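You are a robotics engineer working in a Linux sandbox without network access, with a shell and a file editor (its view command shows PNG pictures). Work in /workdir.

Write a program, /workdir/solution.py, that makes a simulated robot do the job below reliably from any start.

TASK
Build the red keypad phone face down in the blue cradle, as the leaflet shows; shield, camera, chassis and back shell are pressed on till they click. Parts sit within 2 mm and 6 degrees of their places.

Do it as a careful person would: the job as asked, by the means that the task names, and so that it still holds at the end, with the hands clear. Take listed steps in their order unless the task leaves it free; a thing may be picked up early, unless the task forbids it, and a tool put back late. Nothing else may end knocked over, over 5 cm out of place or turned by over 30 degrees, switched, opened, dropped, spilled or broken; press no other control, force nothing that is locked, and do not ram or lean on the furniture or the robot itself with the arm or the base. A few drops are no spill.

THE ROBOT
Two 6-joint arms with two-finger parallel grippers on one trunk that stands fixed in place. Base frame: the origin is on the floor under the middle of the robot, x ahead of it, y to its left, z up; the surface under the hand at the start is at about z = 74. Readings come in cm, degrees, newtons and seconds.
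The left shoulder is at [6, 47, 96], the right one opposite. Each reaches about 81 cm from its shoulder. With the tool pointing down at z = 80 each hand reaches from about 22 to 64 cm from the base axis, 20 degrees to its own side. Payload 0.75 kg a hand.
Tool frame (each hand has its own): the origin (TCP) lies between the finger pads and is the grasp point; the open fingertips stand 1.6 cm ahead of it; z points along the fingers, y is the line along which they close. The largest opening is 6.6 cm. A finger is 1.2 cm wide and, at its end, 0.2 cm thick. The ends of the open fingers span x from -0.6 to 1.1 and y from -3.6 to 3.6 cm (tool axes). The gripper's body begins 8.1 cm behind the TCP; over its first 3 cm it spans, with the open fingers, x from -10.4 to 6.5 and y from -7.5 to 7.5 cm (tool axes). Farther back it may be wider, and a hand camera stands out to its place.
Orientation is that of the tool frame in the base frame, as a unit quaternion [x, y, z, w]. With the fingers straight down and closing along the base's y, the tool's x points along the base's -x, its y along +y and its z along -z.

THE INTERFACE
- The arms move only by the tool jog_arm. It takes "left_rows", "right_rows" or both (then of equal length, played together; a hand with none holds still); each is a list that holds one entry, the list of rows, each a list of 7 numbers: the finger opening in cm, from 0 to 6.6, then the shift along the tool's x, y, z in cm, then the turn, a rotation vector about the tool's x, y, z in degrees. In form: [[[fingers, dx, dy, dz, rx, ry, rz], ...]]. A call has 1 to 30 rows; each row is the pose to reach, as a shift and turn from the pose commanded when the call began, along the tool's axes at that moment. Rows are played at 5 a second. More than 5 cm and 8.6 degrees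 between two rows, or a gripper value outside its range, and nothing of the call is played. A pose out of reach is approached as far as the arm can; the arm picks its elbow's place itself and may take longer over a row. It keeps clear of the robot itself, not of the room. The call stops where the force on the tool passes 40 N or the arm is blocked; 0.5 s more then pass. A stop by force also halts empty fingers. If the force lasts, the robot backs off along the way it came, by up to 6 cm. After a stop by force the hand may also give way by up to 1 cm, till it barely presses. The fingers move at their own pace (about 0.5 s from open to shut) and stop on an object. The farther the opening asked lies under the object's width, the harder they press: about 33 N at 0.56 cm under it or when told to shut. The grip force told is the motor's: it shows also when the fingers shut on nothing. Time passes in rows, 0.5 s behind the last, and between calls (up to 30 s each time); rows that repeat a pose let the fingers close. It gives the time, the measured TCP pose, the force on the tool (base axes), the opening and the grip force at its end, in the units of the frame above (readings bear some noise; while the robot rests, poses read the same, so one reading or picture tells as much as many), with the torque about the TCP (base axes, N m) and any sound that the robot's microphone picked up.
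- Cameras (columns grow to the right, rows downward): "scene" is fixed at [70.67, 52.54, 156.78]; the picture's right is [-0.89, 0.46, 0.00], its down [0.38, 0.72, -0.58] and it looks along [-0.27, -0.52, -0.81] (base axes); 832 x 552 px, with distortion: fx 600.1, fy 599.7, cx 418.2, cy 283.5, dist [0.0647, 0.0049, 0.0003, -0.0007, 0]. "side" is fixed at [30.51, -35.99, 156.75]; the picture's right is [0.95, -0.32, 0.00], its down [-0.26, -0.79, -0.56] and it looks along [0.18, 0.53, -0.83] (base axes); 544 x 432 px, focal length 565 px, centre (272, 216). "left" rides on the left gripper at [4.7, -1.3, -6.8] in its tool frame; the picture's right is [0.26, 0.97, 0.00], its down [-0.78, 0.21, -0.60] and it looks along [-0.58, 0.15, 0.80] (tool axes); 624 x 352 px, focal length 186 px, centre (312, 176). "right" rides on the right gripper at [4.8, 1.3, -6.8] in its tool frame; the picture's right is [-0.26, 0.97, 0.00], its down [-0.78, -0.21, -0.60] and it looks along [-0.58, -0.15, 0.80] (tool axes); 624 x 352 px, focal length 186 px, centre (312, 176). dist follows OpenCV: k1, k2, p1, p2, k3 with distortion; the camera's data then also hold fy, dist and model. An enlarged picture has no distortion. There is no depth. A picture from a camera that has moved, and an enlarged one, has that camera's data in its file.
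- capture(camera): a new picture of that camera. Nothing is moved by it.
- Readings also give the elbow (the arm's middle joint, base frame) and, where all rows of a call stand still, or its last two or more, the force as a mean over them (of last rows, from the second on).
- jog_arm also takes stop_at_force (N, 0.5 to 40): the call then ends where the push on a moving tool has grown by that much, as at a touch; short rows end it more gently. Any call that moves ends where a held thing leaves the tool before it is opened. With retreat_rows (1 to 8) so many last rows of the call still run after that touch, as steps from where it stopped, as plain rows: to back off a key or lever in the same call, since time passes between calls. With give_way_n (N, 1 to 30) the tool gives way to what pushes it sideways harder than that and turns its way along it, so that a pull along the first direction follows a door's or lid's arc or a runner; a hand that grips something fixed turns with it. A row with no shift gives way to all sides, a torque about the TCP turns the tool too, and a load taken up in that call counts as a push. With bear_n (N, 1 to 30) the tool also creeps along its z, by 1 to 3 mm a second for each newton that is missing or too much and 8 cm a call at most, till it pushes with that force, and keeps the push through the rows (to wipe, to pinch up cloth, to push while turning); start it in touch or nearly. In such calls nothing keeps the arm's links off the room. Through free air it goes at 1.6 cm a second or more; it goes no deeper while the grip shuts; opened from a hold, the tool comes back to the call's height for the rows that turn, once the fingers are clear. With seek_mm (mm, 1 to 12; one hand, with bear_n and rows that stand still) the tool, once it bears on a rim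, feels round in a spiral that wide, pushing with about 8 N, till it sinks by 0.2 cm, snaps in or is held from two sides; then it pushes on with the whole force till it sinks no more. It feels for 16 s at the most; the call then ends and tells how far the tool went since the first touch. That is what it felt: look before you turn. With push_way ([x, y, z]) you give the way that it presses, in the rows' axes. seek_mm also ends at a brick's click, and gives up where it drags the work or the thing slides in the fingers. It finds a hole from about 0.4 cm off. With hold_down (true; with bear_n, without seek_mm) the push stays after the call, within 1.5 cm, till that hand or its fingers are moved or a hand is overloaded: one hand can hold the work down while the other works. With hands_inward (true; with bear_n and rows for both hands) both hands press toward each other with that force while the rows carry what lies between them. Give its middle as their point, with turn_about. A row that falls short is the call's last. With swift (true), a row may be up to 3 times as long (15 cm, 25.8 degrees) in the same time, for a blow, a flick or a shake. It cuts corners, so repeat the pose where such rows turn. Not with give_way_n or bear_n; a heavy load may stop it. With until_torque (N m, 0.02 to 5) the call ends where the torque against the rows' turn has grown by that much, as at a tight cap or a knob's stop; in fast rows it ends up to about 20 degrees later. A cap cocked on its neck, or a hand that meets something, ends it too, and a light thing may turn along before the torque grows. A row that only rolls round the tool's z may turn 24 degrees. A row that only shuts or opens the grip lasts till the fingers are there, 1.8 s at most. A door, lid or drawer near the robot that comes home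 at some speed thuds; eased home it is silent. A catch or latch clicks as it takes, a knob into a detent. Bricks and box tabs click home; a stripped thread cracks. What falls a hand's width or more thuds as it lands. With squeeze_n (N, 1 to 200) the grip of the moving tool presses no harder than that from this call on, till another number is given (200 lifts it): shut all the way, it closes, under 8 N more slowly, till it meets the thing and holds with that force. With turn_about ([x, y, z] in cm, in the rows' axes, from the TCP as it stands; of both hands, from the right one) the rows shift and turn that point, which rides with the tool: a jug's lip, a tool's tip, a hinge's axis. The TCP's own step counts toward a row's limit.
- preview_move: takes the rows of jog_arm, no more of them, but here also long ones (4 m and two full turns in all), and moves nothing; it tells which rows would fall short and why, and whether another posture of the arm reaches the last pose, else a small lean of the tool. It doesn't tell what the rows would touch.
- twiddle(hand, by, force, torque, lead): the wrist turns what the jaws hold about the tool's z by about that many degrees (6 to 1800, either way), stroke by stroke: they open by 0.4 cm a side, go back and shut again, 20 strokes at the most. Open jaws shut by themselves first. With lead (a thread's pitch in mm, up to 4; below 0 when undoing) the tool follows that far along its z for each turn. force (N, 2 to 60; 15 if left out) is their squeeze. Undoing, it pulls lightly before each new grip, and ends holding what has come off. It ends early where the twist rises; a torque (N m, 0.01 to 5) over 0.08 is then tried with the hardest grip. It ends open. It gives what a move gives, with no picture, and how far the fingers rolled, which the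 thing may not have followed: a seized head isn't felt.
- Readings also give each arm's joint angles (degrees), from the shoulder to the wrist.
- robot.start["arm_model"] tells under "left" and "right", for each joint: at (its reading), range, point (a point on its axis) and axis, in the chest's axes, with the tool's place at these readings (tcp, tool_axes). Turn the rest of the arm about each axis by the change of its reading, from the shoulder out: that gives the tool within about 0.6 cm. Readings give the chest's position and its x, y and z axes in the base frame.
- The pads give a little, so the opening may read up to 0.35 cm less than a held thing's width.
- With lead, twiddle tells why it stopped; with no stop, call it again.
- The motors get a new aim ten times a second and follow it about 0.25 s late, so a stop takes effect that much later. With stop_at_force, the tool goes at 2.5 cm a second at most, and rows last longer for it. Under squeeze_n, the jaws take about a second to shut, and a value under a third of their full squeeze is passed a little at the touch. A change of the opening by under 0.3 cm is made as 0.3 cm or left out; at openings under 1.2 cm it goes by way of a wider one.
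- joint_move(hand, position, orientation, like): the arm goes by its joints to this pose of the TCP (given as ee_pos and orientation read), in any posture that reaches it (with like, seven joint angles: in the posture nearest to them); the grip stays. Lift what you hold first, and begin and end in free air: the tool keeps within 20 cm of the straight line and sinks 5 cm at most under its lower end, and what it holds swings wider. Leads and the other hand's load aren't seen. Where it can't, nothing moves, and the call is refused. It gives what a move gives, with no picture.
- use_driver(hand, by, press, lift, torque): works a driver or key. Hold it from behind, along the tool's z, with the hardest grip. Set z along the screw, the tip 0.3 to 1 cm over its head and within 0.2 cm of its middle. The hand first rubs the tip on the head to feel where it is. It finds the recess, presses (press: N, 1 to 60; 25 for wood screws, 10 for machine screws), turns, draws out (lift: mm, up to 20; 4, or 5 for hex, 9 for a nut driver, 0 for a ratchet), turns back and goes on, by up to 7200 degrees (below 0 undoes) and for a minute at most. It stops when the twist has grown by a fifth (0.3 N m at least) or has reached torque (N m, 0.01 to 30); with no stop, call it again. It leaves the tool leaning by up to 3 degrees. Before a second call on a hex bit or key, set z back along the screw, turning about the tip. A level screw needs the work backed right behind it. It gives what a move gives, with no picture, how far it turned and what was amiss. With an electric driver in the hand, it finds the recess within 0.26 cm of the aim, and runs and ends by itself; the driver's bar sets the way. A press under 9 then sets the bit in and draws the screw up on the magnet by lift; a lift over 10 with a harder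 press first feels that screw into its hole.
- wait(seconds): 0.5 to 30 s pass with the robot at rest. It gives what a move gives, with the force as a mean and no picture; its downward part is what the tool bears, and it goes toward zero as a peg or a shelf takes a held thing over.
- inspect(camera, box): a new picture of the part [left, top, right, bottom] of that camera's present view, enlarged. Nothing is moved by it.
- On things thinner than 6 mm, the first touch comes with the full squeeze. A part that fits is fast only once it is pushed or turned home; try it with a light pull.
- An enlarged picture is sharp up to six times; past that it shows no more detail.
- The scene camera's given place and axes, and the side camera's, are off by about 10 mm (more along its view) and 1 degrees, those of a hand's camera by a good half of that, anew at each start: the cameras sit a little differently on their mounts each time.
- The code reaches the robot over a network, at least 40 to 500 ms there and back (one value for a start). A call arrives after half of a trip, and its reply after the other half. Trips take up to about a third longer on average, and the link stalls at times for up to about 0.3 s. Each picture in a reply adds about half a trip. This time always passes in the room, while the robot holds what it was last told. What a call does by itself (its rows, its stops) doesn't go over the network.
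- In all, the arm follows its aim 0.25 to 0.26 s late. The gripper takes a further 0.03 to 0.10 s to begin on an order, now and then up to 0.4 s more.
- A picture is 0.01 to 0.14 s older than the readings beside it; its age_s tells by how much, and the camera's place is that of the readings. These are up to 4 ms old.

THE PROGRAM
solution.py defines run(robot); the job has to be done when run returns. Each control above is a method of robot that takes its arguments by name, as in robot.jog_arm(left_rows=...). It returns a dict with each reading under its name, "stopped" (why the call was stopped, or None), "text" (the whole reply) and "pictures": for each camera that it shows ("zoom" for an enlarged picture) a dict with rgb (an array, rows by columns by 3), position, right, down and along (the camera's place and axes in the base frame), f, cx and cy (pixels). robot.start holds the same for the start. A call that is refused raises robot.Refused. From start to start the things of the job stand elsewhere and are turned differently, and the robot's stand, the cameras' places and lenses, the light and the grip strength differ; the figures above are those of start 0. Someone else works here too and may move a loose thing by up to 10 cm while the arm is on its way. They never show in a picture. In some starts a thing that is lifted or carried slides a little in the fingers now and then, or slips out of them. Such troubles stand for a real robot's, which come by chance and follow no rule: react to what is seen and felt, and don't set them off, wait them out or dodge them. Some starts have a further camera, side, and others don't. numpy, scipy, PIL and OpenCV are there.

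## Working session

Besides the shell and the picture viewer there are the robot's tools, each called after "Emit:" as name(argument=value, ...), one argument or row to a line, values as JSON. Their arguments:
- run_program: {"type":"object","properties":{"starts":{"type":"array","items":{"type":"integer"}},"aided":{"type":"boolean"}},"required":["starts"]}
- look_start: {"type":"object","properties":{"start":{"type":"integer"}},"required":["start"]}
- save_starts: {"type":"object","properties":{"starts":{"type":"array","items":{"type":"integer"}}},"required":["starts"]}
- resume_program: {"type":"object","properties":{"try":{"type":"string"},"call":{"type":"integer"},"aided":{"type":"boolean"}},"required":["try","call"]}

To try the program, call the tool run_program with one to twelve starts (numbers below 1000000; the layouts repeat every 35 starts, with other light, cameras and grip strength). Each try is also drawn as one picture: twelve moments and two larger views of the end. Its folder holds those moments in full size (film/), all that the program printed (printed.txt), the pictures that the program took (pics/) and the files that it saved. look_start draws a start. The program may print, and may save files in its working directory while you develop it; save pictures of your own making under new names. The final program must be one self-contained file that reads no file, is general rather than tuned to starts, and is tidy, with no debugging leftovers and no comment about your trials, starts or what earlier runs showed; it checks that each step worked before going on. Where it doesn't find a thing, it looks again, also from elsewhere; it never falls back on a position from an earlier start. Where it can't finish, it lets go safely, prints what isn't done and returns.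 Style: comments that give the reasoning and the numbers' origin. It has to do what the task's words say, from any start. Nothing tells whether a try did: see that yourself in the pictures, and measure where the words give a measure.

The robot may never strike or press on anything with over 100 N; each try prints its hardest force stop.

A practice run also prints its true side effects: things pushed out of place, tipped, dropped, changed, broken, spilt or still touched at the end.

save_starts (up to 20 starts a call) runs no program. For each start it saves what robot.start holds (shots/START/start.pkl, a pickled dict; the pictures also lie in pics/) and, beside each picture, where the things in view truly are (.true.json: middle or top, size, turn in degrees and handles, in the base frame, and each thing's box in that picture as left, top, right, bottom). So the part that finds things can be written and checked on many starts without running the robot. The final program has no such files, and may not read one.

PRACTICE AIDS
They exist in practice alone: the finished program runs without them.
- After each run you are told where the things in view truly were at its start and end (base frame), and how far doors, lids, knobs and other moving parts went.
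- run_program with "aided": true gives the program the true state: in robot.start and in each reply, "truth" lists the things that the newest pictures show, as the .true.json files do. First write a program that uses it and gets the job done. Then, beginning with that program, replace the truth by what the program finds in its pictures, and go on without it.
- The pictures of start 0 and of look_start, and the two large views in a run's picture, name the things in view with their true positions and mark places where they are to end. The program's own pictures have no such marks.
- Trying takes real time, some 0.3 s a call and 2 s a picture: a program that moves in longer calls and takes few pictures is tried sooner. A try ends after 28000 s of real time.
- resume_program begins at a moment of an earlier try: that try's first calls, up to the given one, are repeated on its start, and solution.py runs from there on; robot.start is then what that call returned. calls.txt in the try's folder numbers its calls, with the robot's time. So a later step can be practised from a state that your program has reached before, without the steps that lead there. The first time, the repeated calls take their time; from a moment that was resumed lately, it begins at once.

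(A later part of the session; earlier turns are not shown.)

```bash
cd /workdir/src; cat a_geometry.py b_models.py
```

```text
import time

import cv2
import numpy as np
from scipy.spatial.transform import Rotation

# ---------------------------------------------------------------- geometry

UP = np.array([0.0, 0.0, 1.0])
ROUND = np.random.default_rng(0)


def pose(turn=None, place=(0, 0, 0)):
    """A rigid transform as a 4 x 4 matrix."""
    T = np.eye(4)
    if turn is not None:
        T[:3, :3] = turn
    T[:3, 3] = place
    return T


def shift(*place):
    return pose(None, np.ravel(place))


def inverse(T):
    return pose(T[:3, :3].T, -T[:3, :3].T @ T[:3, 3])


def carry(T, points):
    return np.asarray(points, float) @ T[:3, :3].T + T[:3, 3]


def turn(*vector):
    """The rotation matrix of a rotation vector in degrees."""
    return cv2.Rodrigues(np.radians(np.ravel(vector).astype(float)))[0]


def turn_vector(R):
    return Rotation.from_matrix(R).as_rotvec(degrees=True)


def nudged(T, step, about=None):
    """T shifted by step[:3] and turned by step[3:] about a point (its origin if none), in outer axes."""
    about = T[:3, 3] if about is None else about
    R = turn(step[3:])
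    return pose(R @ T[:3, :3], about + R @ (T[:3, 3] - about) + step[:3])


def difference(T, base):
    """The step that nudges base into T."""
    return np.r_[T[:3, 3] - base[:3, 3], turn_vector(T[:3, :3] @ base[:3, :3].T)]


def length(v):
    return np.linalg.norm(v, axis=-1)


def unit(v):
    v = np.asarray(v, float)
    return v / np.maximum(length(v), 1e-12)[..., None]


def angle(a, b):
    return np.degrees(np.arccos(np.clip(np.sum(unit(a) * unit(b), -1), -1, 1)))


def heading(T):
    return np.degrees(np.arctan2(T[1, 0] - T[0, 1], T[0, 0] + T[1, 1]))


def tilt(T):
    return angle(T[:3, 2], UP)


def wrapped(degrees, period=360):
    return (degrees + period / 2) % period - period / 2


class Solid:
    """A convex body between two polygons with matching corners (anticlockwise seen from above)."""

    def __init__(self, low, high, paint, flat=False, trust=1.0):
        low, high = np.asarray(low, float), np.asarray(high, float)
        n = len(low)
        self.paint, self.flat, self.trust = paint, flat, trust
        self.corners = np.vstack([low, high])
        self.middle = self.corners.mean(0)
        self.radius = length(self.corners - self.middle).max()
        ring = np.arange(n)
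        after, before = (ring + 1) % n, (ring - 1) % n
        sides = unit(np.cross(high[after] - low, high - low[after]))
        ends = [unit(np.cross(p - p.mean(0), p[after] - p.mean(0)).sum(0)) for p in (low, high)]
        self.normals = np.vstack([sides, *ends])
        spots = np.vstack([(low + high[after]) / 2, low.mean(0), high.mean(0)])
        self.normals *= np.sign(np.sum(self.normals * (spots - self.middle), 1))[:, None]
        self.offsets = (self.corners @ self.normals.T).max(0)
        # An edge is two corners and its two faces; a flat marking has only its upper outline.
        self.edges = np.c_[ring + n, after + n, ring, np.full(n, n + 1)]
        if not flat:
            self.edges = np.vstack([self.edges, np.c_[ring, after, ring, np.full(n, n)],
                                    np.c_[ring, ring + n, ring, before]])

    def pierce(self, origin, rays):
        """For rays from one point: how far each goes till it enters (inf if it misses), and through which face."""
        rate = rays @ self.normals.T
        with np.errstate(divide="ignore", invalid="ignore"):
            reach = (self.offsets - self.normals @ origin) / rate
        entries = np.where(rate < 0, reach, -np.inf)
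        face = entries.argmax(1)
        entry = entries[np.arange(len(rays)), face]
        leave = np.where(rate >= 0, reach, np.inf).min(1)
        return np.where((entry < leave) & (entry > 0), entry, np.inf), face

    def clearance(self, points):
        """How far the points lie outside (negative inside); somewhat too little near corners."""
        return (points @ self.normals.T - self.offsets).max(-1)


def oblong(x, y, long, wide, corner=0.0):
    """The outline of a rectangle with its middle at x, y and, if wanted, round corners."""
    outline = []
    for k, (sx, sy) in enumerate(((1, 1), (-1, 1), (-1, -1), (1, -1))):
        for a in np.radians(90 * k + (np.linspace(0, 90, 6) if corner else np.zeros(1))):
            outline.append([x + sx * (long / 2 - corner) + corner * np.cos(a),
                            y + sy * (wide / 2 - corner) + corner * np.sin(a)])
    return np.array(outline)


def circle(x, y, across):
    a = np.arange(20) * np.pi / 10
    # Corners 0.8 % beyond the circle put the polygon's sides on it on average.
    return np.c_[x + across * 0.504 * np.cos(a), y + across * 0.504 * np.sin(a)]


def prism(outline, bottom, top, paint, upper=None, **more):
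    upper = outline if upper is None else upper
    return Solid(np.c_[outline, np.full(len(outline), bottom)], np.c_[upper, np.full(len(upper), top)], paint, **more)


def marking(outline, height, paint, **more):
    return prism(outline, height, height + 0.003, paint, flat=True, **more)


class Thing:
    """Solids that move together; pose is in the frame of the scene, which is the cradle's."""

    def __init__(self, name, solids, at=None):
        self.name, self.solids = name, solids
        self.pose = np.eye(4) if at is None else at
        self.corners = np.vstack([s.corners for s in solids])
        self.low, self.high = self.corners.min(0), self.corners.max(0)
        self.middle, self.size = (self.low + self.high) / 2, self.high - self.low
        self.middles = np.array([s.middle for s in solids])
        self.radii = np.array([s.radius for s in solids])
        self.ends = np.vstack([s.corners[s.edges[:, :2]] for s in solids])
        self.edge_normals = np.vstack([s.normals[s.edges[:, 2:]] for s in solids])
        self.edge_solid = np.concatenate([np.full(len(s.edges), k) for k, s in enumerate(solids)])
        # Facets of a round wall meet at 18 degrees: such edges show only as the outline.
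        self.smooth = np.sum(self.edge_normals[:, 0] * self.edge_normals[:, 1], 1) > 0.9

    def centre(self):
        return carry(self.pose, self.middle)
from a_geometry import *

# ------------------------------------------------------------------ models
# Sizes are in cm, measured in enlarged hand-camera pictures from several sides. Each part's origin is under
# its middle, with x toward the phone's top. The scene's origin is on the table under the cradle's middle.

# Colour of a level face in the usual light, and how far its brightness may stray (metal mirrors the room).
PAINTS = {
    "table": ((151, 152, 147), 0.35), "mat": ((128, 150, 165), 0.3), "blue": ((52, 81, 140), 0.3),
    "red": ((137, 47, 42), 0.3), "green": ((48, 85, 55), 0.3), "grey": ((75, 77, 79), 0.3),
    "black": ((33, 33, 33), 0.45), "chip": ((38, 39, 39), 0.4), "key": ((59, 60, 60), 0.4),
    "finger": ((38, 38, 38), 0.5), "white": ((203, 200, 190), 0.3), "label": ((187, 185, 180), 0.3),
    "yellow": ((187, 156, 32), 0.3), "gold": ((168, 123, 45), 0.35), "orange": ((163, 119, 16), 0.4),
    "brass": ((142, 106, 39), 0.6), "steel": ((135, 134, 127), 0.7), "guide": ((108, 110, 108), 0.6),
    "glass": ((69, 84, 94), 0.4), "scarlet": ((157, 44, 38), 0.3), "leaf": ((41, 115, 55), 0.3),
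    "azure": ((47, 89, 164), 0.35), "hole": ((50, 58, 65), 0.8), "lens": ((33, 33, 37), 0.7)}
SIDES = (1, -1)
MAT, STAND, FILM = 0.4, 1.1, 0.003
# The low blocks on the mats that the parts are laid out on: x, y, length, width.
STANDS = {"housing": (6.5, 10.0, 12.6, 4.2), "display": (-6.0, 26.8, 5.2, 2.8), "keypad": (-6.0, 10.0, 4.4, 3.2),
          "earpiece": (-6.0, 20.75, 1.1, 0.7), "microphone": (-6.0, -18.45, 0.9, 0.7), "board": (6.5, -10.0, 11.6, 3.5),
          "shield": (-6.0, -13.35, 2.0, 1.4), "camera": (4.55, -26.25, 1.4, 0.7), "buzzer": (-6.0, -8.25, 1.4, 0.7),
          "chassis": (6.5, 19.0, 12.6, 4.2), "loudspeaker": (4.5, 26.8, 2.2, 0.8), "lamp": (-6.0, 16.05, 1.4, 0.7),
          "battery": (-6.0, -24.2, 5.6, 2.4), "shell": (6.5, -19.0, 12.6, 4.2)}


def block(x, y, long, wide, bottom, top, paint, corner=0, **more):
    return prism(oblong(x, y, long, wide, corner), bottom, top, paint, **more)


def disc(x, y, across, bottom, top, paint, **more):
    return prism(circle(x, y, across), bottom, top, paint, **more)


def patch(x, y, long, wide, height, paint, **more):
    return marking(oblong(x, y, long, wide), height, paint, **more)


def spot(x, y, across, height, paint, **more):
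    return marking(circle(x, y, across), height, paint, **more)


def frame(outer, inner, bottom, top, paint, **more):
    """A wall between two outlines, as convex pieces."""
    return [prism(np.array([outer[k - 1], outer[k], inner[k], inner[k - 1]]), bottom, top, paint, **more)
            for k in range(len(outer))]


def fence(x, y, long, wide, bottom, top, paint, thick=0.16):
    return frame(oblong(x, y, long + 2 * thick, wide + 2 * thick), oblong(x, y, long, wide), bottom, top, paint, trust=0.3)


def ring(x, y, across, bottom, top, paint):
    return frame(circle(x, y, across + 0.32), circle(x, y, across), bottom, top, paint, trust=0.3)


def bench():
    top = 1.374
    solids = [block(0, 0, 16.364, 8.750, 0, top, "blue", 0.572),
              marking(np.array([[8.079, 0], [7.130, 0.921], [7.128, -0.915]]), top, "white")]
    for a in SIDES:
        solids += [block(a * 6.515, 0, 0.491, 3.203, top, top + 0.362, "guide", trust=0.1),
                   block(1.983, a * 18.215, 23.562, 23.569, 0, MAT, "mat", 0.796),
                   disc(-1.295, a * 7.402, 0.568, MAT, MAT + 0.065, "steel"),
                   disc(12.838, a * 29.041, 0.567, MAT, MAT + 0.067, "steel")]
        for b in SIDES:
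            solids += [block(a * 4.613, b * 3.025, 1.211, 0.456, top, top + 0.357, "guide", trust=0.1),
                       disc(a * 7.427, b * 3.601, 0.561, top, top + 0.094, "steel")]
    return solids + [block(*stand, MAT, STAND, "mat", trust=0.15) for stand in STANDS.values()]


def housing():
    floor = 0.134
    return [*frame(oblong(0, 0, 12.4, 5.4, 0.687), oblong(0, 0, 12.0, 5.0, 0.5), 0, 0.347, "red"),
            *frame(oblong(0, 0, 12.0, 5.0), oblong(-2.901, 0, 3.796, 3.998), 0, floor, "red"),
            patch(2.002, 0, 4.473, 3.484, floor, "glass", trust=0.3),
            *fence(2.008, 0, 5.1, 4.1, floor, floor + 0.2, "red"),
            *fence(5.282, 0, 1.0, 1.9, floor, floor + 0.2, "red"),
            *fence(-5.570, 0, 0.8, 1.3, floor, floor + 0.2, "red"),
            *[patch(5.304, 0.201 * k, 0.403, 0.101, floor, "key") for k in range(-2, 3)],
            spot(-5.592, 0, 0.1, floor, "key"),
            *[solid for x, y in ((5.398, 1.915), (-5.401, 1.824)) for solid in (
                disc(x, y, 0.596, floor, 0.594, "red", trust=0.3),
                prism(circle(x, y, 0.34), 0.6, 1.0, "red", circle(x, y, 0.15), trust=0.1))],
            *[block(a * 4.850, b * 2.448, 0.6, 0.16, floor, 0.586, "red", trust=0.1) for a in SIDES for b in SIDES],
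            *[block(a * 5.949, -1.300, 0.16, 0.5, floor, 0.597, "red", trust=0.1) for a in SIDES]]


def display():
    top = 0.407
    return [block(0, 0, 5.0, 4.0, 0, top, "steel"), patch(-1.85, 0, 1.3, 2.202, top, "orange"),
            patch(0.997, 0, 1.205, 2.605, top, "label", trust=0.3)]


def keypad():
    top, dots = 0.556, {(2, 1): "scarlet", (2, -1): "leaf"}
    return [block(0, 0, 4.2, 4.4, 0.173, top, "white"), block(0, 0, 3.7, 3.9, 0, 0.15, "key", trust=0),
            *[spot(0.753 * i, 1.302 * j, 0.398, top, dots.get((i, j), "key")) for i in range(-2, 3) for j in (-1, 0, 1)]]


def earpiece():
    top = 0.392
    return [block(0, 0, 0.891, 1.787, 0, top, "black"), patch(0, 0, 0.617, 0.914, top, "steel"),
            *[patch(0, a * 0.682, 0.618, 0.178, top, "gold") for a in SIDES]]


def microphone():
    top = 0.380
    return [block(0, 0, 0.693, 1.192, 0, top, "azure"), spot(0, 0, 0.436, top, "gold")]


def board():
    top = 0.091
    holes = ((5.425, 1.915), (-5.405, 1.811))
    return [block(0, 0, 11.4, 4.7, 0, top, "green"),
            *[solid for x, y in holes for solid in (spot(x, y, 0.600, top, "gold"), spot(x, y, 0.38, top + FILM, "hole", trust=0))],
            *fence(4.826, 0.0, 1.273, 1.280, top, top + 0.178, "black"),
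            *ring(-4.705, -1.298, 1.275, top, top + 0.170, "black"),
            prism(oblong(-2.789, 0, 1.472, 2.276), top, top + 0.238, "chip", oblong(-2.833, 0, 1.355, 2.125)),
            block(0.707, 0, 2.627, 1.817, top, top + 0.352, "steel", trust=0.5),
            block(-5.435, 0, 0.545, 0.749, top, top + 0.301, "steel", trust=0.3),
            block(3.215, -0.894, 0.390, 1.193, top, top + 0.312, "black", trust=0.3),
            *[patch(3.159, -0.897 + 0.351 * k, 0.336, 0.225, top + 0.341, "gold", trust=0.5) for k in (-1, 0, 1)]]


def shield():
    top = 0.363
    return [block(0, 0, 1.787, 2.594, 0, top, "steel"),
            *[spot(a * 0.501, 0.601 * k, 0.104, top, "black") for a in SIDES for k in (-1.5, -0.5, 0.5, 1.5)]]


def camera():
    body, top = 0.539, 0.975
    return [block(0, 0, 1.185, 1.186, 0, body, "black"), disc(0, 0, 0.807, body, top - 0.1, "black"),
            disc(0, 0, 0.681, top - 0.1, top, "black", trust=0.3), spot(0, 0, 0.668, top, "steel", trust=0.5),
            spot(0, 0, 0.492, top + FILM, "lens", trust=0.5)]


def buzzer():
    top = 0.324
    return [disc(0, 0, 1.164, 0, top, "brass"), spot(0, 0, 0.827, top, "chip")]


def chassis():
    top = 0.924
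    return [block(0, 0, 12.4, 5.4, 0, top, "grey", 0.689), patch(4.809, 0, 1.494, 1.496, top, "hole", trust=0.3),
            patch(0.208, 0, 3.612, 3.010, top, "label"),
            *[patch(2.965, -0.853 + 0.351 * k, 0.315, 0.213, top, "gold") for k in (-1, 0, 1)],
            *fence(0.408, 0, 5.5, 3.7, top, top + 0.127, "grey"),
            *ring(4.704, 1.612, 1.3, top, top + 0.181, "grey"), *ring(-4.293, 0, 2.1, top, top + 0.172, "grey"),
            *[block(x, a * 2.45, 0.6, 0.15, top, top + 0.2, "grey", trust=0.1) for x in (3.42, -4.02) for a in SIDES]]


def loudspeaker():
    top = 0.488
    return [disc(0, 0, 1.981, 0, top, "black"), spot(0, 0, 1.251, top, "steel")]


def lamp():
    top = 0.534
    return [disc(0, 0, 1.182, 0, top, "white"), spot(0, 0, 0.476, top, "yellow")]


def battery():
    top = 0.524
    return [block(0, 0, 5.4, 3.6, 0, top, "yellow"), patch(2.452, 0, 0.396, 3.510, top, "chip"),
            patch(-1.983, 0, 0.802, 2.757, top, "label"),
            *[patch(2.517, -0.845 + 0.353 * k, 0.363, 0.226, top + FILM, "gold", trust=0.5) for k in (-1, 0, 1)]]


def shell():
    top = 0.750
    return [block(0, 0, 12.4, 5.4, 0, top, "red", 0.700), spot(4.732, 1.615, 0.741, top, "label"),
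            spot(4.827, 0, 1.119, top, "steel"), spot(4.818, 0, 0.841, top + FILM, "chip"),
            *[patch(-4.300 + 0.302 * k, 0, 0.100, wide, top, "key") for k, wide in zip(range(-2, 3), (1.0, 1.6, 1.8, 1.6, 1.0))]]


def finger(side=1):
    """The finger on that side of the tool's y axis, in the tool's frame, with the jaws shut."""
    def section(z):
        back = 1.587 - z
        far, near = -0.187 - 0.361 * back, 0.821 + 0.199 * back
        inner, outer = -0.005 + 0.100 * back, 0.165 + 0.439 * back
        return np.array([[far, side * inner, z], [near, side * inner, z], [near, side * outer, z], [far, side * outer, z]])
    return [Solid(section(-2.5), section(1.602), "finger"), Solid(section(-6.0), section(-2.5), "finger", trust=0)]
```

```bash
cd /workdir/src; cat c_vision.py kin.py
```

```text
from a_geometry import *
from b_models import *

# ------------------------------------------------------------------ vision


def tones(rgb):
    """Log colours as (brightness, two tints). Exposure and colour cast only add a constant to them,
    and shade changes mainly the first; the tints, which are steadier, count 2.5 times."""
    mix = np.array([[1 / 3, 1 / 3, 1 / 3], [1.25, 0, -1.25], [-0.72, 1.44, -0.72]], np.float32)
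    return np.log(np.asarray(rgb, np.float32) + 12) @ mix.T


PAINT_NAMES = list(PAINTS)
PAINT_TONES = tones([PAINTS[name][0] for name in PAINT_NAMES])
PAINT_SLACK = np.array([PAINTS[name][1] for name in PAINT_NAMES])


def shaded(paints, normals):
    """Expected tones of painted faces: the light comes from above, so walls look about 0.65 as bright."""
    expected = PAINT_TONES[paints].copy()
    expected[..., 0] += 0.42 * (np.clip(normals[..., 2], -0.5, 1) - 1)
    return expected


class Picture:
    def __init__(self, shot):
        self.rgb = shot["rgb"]
        self.f, self.centre = shot["f"], np.array([shot["cx"], shot["cy"]]) - 0.5
        self.size = np.array(self.rgb.shape[1::-1])
        axes = Rotation.from_matrix(np.c_[shot["right"], shot["down"], shot["along"]]).as_matrix()
        self.read_pose = pose(axes, shot["position"])
        self.soft = cv2.GaussianBlur(self.rgb.astype(np.float32), (0, 0), 0.7)

    def pixels(self, points):
        """Where points, given in the camera's frame, show."""
        return self.centre + self.f * points[..., :2] / np.maximum(points[..., 2:], 1e-3)

    def rays(self, pixels):
        return np.c_[(pixels - self.centre) / self.f, np.ones(len(pixels))]

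    def inside(self, pixels, border=0):
        return np.all((pixels >= border) & (pixels <= self.size - 1 - border), -1)

    def colours(self, pixels):
        pixels = pixels.astype(np.float32)
        return cv2.remap(self.soft, pixels[..., 0], pixels[..., 1], cv2.INTER_LINEAR, borderMode=cv2.BORDER_REPLICATE)


class Hits:
    """What rays from the camera meet first: depth, thing, solid, paint and the face's normal."""

    def __init__(self, things, camera, rays):
        n = len(rays)
        self.depth, self.normal = np.full(n, np.inf), np.tile(UP, (n, 1))
        self.thing, self.solid = np.full(n, -1), np.full(n, -1)
        self.paint = np.full(n, PAINT_NAMES.index("table"))
        directions = unit(rays)
        for k, thing in enumerate(things):
            view = inverse(thing.pose) @ camera
            eye, R = view[:3, 3], view[:3, :3]
            middles = (thing.middles - eye) @ R
            # A ray can only hit a solid whose bounding sphere it meets.
            near = (directions @ middles.T) ** 2 >= np.sum(middles ** 2, 1) - thing.radii ** 2
            for j in np.flatnonzero(near.any(0)):
                solid, which = thing.solids[j], np.flatnonzero(near[:, j])
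                depth, face = solid.pierce(eye, rays[which] @ R.T)
                first = depth < self.depth[which]
                which = which[first]
                self.depth[which], self.thing[which], self.solid[which] = depth[first], k, j
                self.paint[which] = PAINT_NAMES.index(solid.paint)
                self.normal[which] = solid.normals[face[first]] @ thing.pose[:3, :3].T
        self.tones = shaded(self.paint, self.normal)


class Edges:
    """Points on the edges that a picture should show, each with the colour step expected across it."""

    def __init__(self, picture, camera, things, used, spacing=6.0, most=500):
        self.picture = picture
        found = [self._spread(things[k], k, camera, spacing, most) for k in used]
        self.thing, self.edge, self.solid, self.along, self.point, self.way = map(np.concatenate, zip(*found))
        self.project(camera, things)
        n = len(self.thing)
        sides = np.vstack([self.pixel + side * self.across for side in (-1.3, 1.3, -3.0, 3.0)])
        hits = Hits(things, camera, picture.rays(sides))
        depth, tone = hits.depth.reshape(4, n), hits.tones.reshape(4, n, 3)
        own = ((hits.thing.reshape(4, n) == self.thing) & (hits.solid.reshape(4, n) == self.solid))[:2]
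        margin = 0.05 + 6 * self.seen[:, 2] / picture.f
        in_view = own.any(0) & (depth[:2].min(0) > self.seen[:, 2] - margin)
        self.step = tone[1] - tone[0]
        self.slack = PAINT_SLACK[hits.paint].reshape(4, n)[:2].max(0)
        # Next to another edge the step is smeared: there it counts less.
        crowded = length(tone[2] - tone[0]) + length(tone[3] - tone[1])
        trust = np.array([things[k].solids[j].trust for k, j in zip(self.thing, self.solid)])
        self.weight = trust * np.clip(length(self.step), 0, 1) * np.where(crowded > 0.5 * length(self.step), 0.3, 1)
        self.keep(in_view & (length(self.step) > 0.2) & (trust > 0))

    def _spread(self, thing, k, camera, spacing, most):
        picture, view = self.picture, inverse(camera) @ thing.pose
        ends = carry(view, thing.ends)
        facing = np.einsum("efi,ei->ef", thing.edge_normals @ view[:3, :3].T, ends[:, 0]) < 0
        shown = np.where(thing.smooth, facing[:, 0] != facing[:, 1], facing.any(1))
        # Cut each edge to the picture's four borders.
        lo, hi = (4 - picture.centre) / picture.f, (picture.size - 5 - picture.centre) / picture.f
        inward = ends @ np.array([[1, 0, -lo[0]], [-1, 0, hi[0]], [0, 1, -lo[1]], [0, -1, hi[1]]]).T
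        a, b = inward[:, 0], inward[:, 1]
        cut = a / np.where(a == b, 1e-9, a - b)
        first, last = np.where(a < 0, cut, 0).max(1), np.where(b < 0, cut, 1).min(1)
        shown &= (first < last) & ~((a < 0) & (b < 0)).any(1)
        span = ends[:, 1] - ends[:, 0]
        pixels = length(picture.pixels(ends[:, 0] + last[:, None] * span)
                        - picture.pixels(ends[:, 0] + first[:, None] * span)) * shown
        total = np.cumsum(pixels)
        # Small things get closer points, so that their short edges have some.
        spacing = max(min(spacing, max(total[-1] / 120, 2.0)), total[-1] / most)
        marks = np.arange(spacing / 2, total[-1], spacing)
        edge = np.searchsorted(total, marks)
        along = last[edge] - (last - first)[edge] * (total[edge] - marks) / pixels[edge]
        way = thing.ends[edge, 1] - thing.ends[edge, 0]
        return np.full(len(edge), k), edge, thing.edge_solid[edge], along, \
            thing.ends[edge, 0] + along[:, None] * way, unit(way)

    def keep(self, which):
        for name, value in vars(self).items():
            if isinstance(value, np.ndarray):
                setattr(self, name, value[which])

    def project(self, camera, things):
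        poses = np.array([thing.pose for thing in things])[self.thing]
        self.world = np.einsum("nij,nj->ni", poses[:, :3, :3], self.point) + poses[:, :3, 3]
        self.seen = carry(inverse(camera), self.world)
        self.pixel = self.picture.pixels(self.seen)
        way = np.einsum("nij,nj->ni", poses[:, :3, :3], self.way) @ camera[:3, :3]
        tangent = unit(self.picture.pixels(self.seen + 0.01 * way) - self.pixel)
        self.across = np.c_[tangent[:, 1], -tangent[:, 0]]
        # Pixels that the edge moves across itself for 1 cm of the point's motion along each scene axis.
        depth = self.seen[:, 2:]
        gain = np.c_[self.across, -np.sum(self.across * self.seen[:, :2], 1, keepdims=True) / depth]
        self.gain = (gain * self.picture.f / depth) @ camera[:3, :3].T

    def leverage(self, about):
        """Pixels across for a nudge (cm and degrees) of the points about a place."""
        return np.c_[self.gain, np.cross(self.world - about, self.gain) * np.pi / 180]

    def likeness(self, step):
        """1 where a colour step is the expected one, 0 where it is absent or another one."""
        expected = np.broadcast_to(self.step[:, None], step.shape).copy()
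        slack = self.slack[:, None]
        expected[..., 0] = np.clip(step[..., 0], expected[..., 0] - slack, expected[..., 0] + slack)
        power = np.maximum(np.sum(expected ** 2, -1), 0.04)
        share = np.sum(step * expected, -1) / power
        aside = np.sum((step - share[..., None] * expected) ** 2, -1) / power
        return np.clip(1.8 * share, 0, 1) * np.clip(2.6 - share, 0.15, 1) * np.exp(-3 * aside)

    def search(self, reach):
        """Candidates for each edge within reach pixels: their offsets and how well they match."""
        offsets = np.arange(-reach - 2, reach + 3)
        line = self.pixel[:, None] + offsets[:, None] * self.across[:, None]
        tangent = np.c_[-self.across[:, 1], self.across[:, 0]][:, None]
        colour = sum(self.picture.colours(line + t * tangent) for t in (-1.2, 0, 1.2)) / 3
        tone = tones(colour)
        match = self.likeness(tone[:, 4:] - tone[:, :-4])
        slope = length(colour[:, 2:] - colour[:, :-2])
        before, here, after = slope[:, :-2], slope[:, 1:-1], slope[:, 2:]
        peak = (here >= before) & (here > after) & self.picture.inside(line[:, 2:-2], 2)
        fine = np.clip((after - before) / (2 * np.maximum(2 * here - before - after, 1e-3)), -0.5, 0.5)
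        match = match * peak * np.clip(here / 8, 0, 1)
        best = np.argsort(-match, 1)[:, :4]
        return np.take_along_axis(offsets[2:-2] + fine, best, 1), np.take_along_axis(match, best, 1)
import numpy as np
from scipy.spatial.transform import Rotation as Rot
np.set_printoptions(precision=3,suppress=True,linewidth=220)
J6=[0,1,3,4,5,6]
def T_(R=np.eye(3),p=(0,0,0)):
    T=np.eye(4); T[:3,:3]=R; T[:3,3]=p; return T
def inv(T):
    return T_(T[:3,:3].T,-T[:3,:3].T@T[:3,3])
def rot(v):
    return Rot.from_rotvec(v,degrees=True).as_matrix()
def rv(R):
    return Rot.from_matrix(R).as_rotvec(degrees=True)
class Kin:
    def __init__(s,start,h):
        m=start['arm_model'][h]; s.h=h
        s.at=np.array(m['at'])[J6]; s.rng=np.array(m['range'])[J6]
        c=np.array([0,0,96.0])
        s.pt=np.array(m['point'])[J6]+c; s.ax=np.array(m['axis'])[J6]; s.ax/=np.linalg.norm(s.ax,axis=1)[:,None]
        s.T0=T_(Rot.from_matrix(np.array(m['tool_axes']).T).as_matrix(),np.array(m['tcp'])+c)
    def fk(s,q,jac=False):
        T=np.eye(4); A=[];P=[]
        for i in range(6):
            A.append(T[:3,:3]@s.ax[i]); P.append(T[:3,:3]@s.pt[i]+T[:3,3])
            R=rot(s.ax[i]*(q[i]-s.at[i])); T=T@T_(R,s.pt[i]-R@s.pt[i])
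        T=T@s.T0
        if not jac: return T
        A=np.array(A);P=np.array(P)
        return T,np.vstack([np.cross(A,T[:3,3]-P).T*np.pi/180,A.T])
    def ik(s,T,q):
        q=np.array(q,float)
        for _ in range(50):
            F,J=s.fk(q,True); e=np.r_[T[:3,3]-F[:3,3],rv(T[:3,:3]@F[:3,:3].T)]
            if np.abs(e).max()<1e-5: break
            d=np.linalg.solve(J.T@J+1e-5*np.eye(6),J.T@e); q+=d*min(1,15/np.abs(d).max())
        return q
    def read(s,r):
        return T_(Rot.from_quat(r[s.h+'_orientation']).as_matrix(),r[s.h+'_ee_pos'])
    def qread(s,r):
        q0=np.array(r[s.h+'_joint angles'])[J6]; T=s.read(r)
        F,J=s.fk(q0,True); e=np.r_[T[:3,3]-F[:3,3],rv(T[:3,:3]@F[:3,:3].T)]
        W=np.r_[[1/0.01]*3,[1/0.04]*3]
        A=np.vstack([J*W[:,None],np.eye(6)/0.035]); b=np.r_[e*W,np.zeros(6)]
        return q0+np.linalg.lstsq(A,b,rcond=None)[0]
def tool(p,yaw=0,pitch=0):
    # pitch>0: fingertips point to +x (rotated by yaw); flip by yaw 180 with negative pitch
    return T_(rot([0,0,yaw])@rot([0,-pitch,0])@np.diag([-1.,1,-1]),p)
class Arm:
    def __init__(s,robot,h,log):
        s.robot=robot; s.h=h; s.k=Kin(robot.start,h); s.r=robot.start; s.log=log
        s.cmd=s.k.read(s.r); s.qc=s.k.ik(s.cmd,s.k.qread(s.r)); s.g=6.6
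    def q(s): return s.k.qread(s.r)
    def rows(s,Ts,g=None,**kw):
        if g is not None: s.g=g
        rows=[]
        for T in Ts:
            D=inv(s.cmd)@T; rows.append([float(s.g),*map(float,D[:3,3]),*map(float,rv(D[:3,:3]))])
        s.r=s.robot.jog_arm(**{s.h+'_rows':[rows]},**kw); s.cmd=Ts[-1]
        for T in Ts: s.qc=s.k.ik(T,s.qc)
        s.log.append(dict(h=s.h,qc=s.qc.copy(),q=s.q(),r={k:v for k,v in s.r.items() if k!='pictures'},cmd=s.cmd))
        return s.r
    def goto(s,T,g=None,hold=0,step=3,**kw):
        d=rv(T[:3,:3]@s.cmd[:3,:3].T); dp=T[:3,3]-s.cmd[:3,3]
        n=int(max(1,np.ceil(np.linalg.norm(dp)/step),np.ceil(np.linalg.norm(d)/7.5)))
        Ts=[T_(rot(d*(i+1)/n)@s.cmd[:3,:3],s.cmd[:3,3]+dp*(i+1)/n) for i in range(n)]+[T]*hold
        for i in range(0,len(Ts),30): s.rows(Ts[i:i+30],g,**kw)
        return s.r
    def goq(s,q,hold=0,**kw): return s.goto(s.k.fk(q),hold=hold,**kw)
    def jm(s,T,like=None):
        kw={} if like is None else dict(like=[float(x) for x in np.insert(like,2,0)])
        s.r=s.robot.joint_move(hand=s.h,position=T[:3,3].tolist(),orientation=Rot.from_matrix(T[:3,:3]).as_quat().tolist(),**kw)
        s.cmd=T; s.qc=s.k.ik(T,s.q())
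        s.log.append(dict(h=s.h,qc=s.qc.copy(),q=s.q(),r={k:v for k,v in s.r.items() if k!='pictures'},cmd=s.cmd))
        return s.r
```

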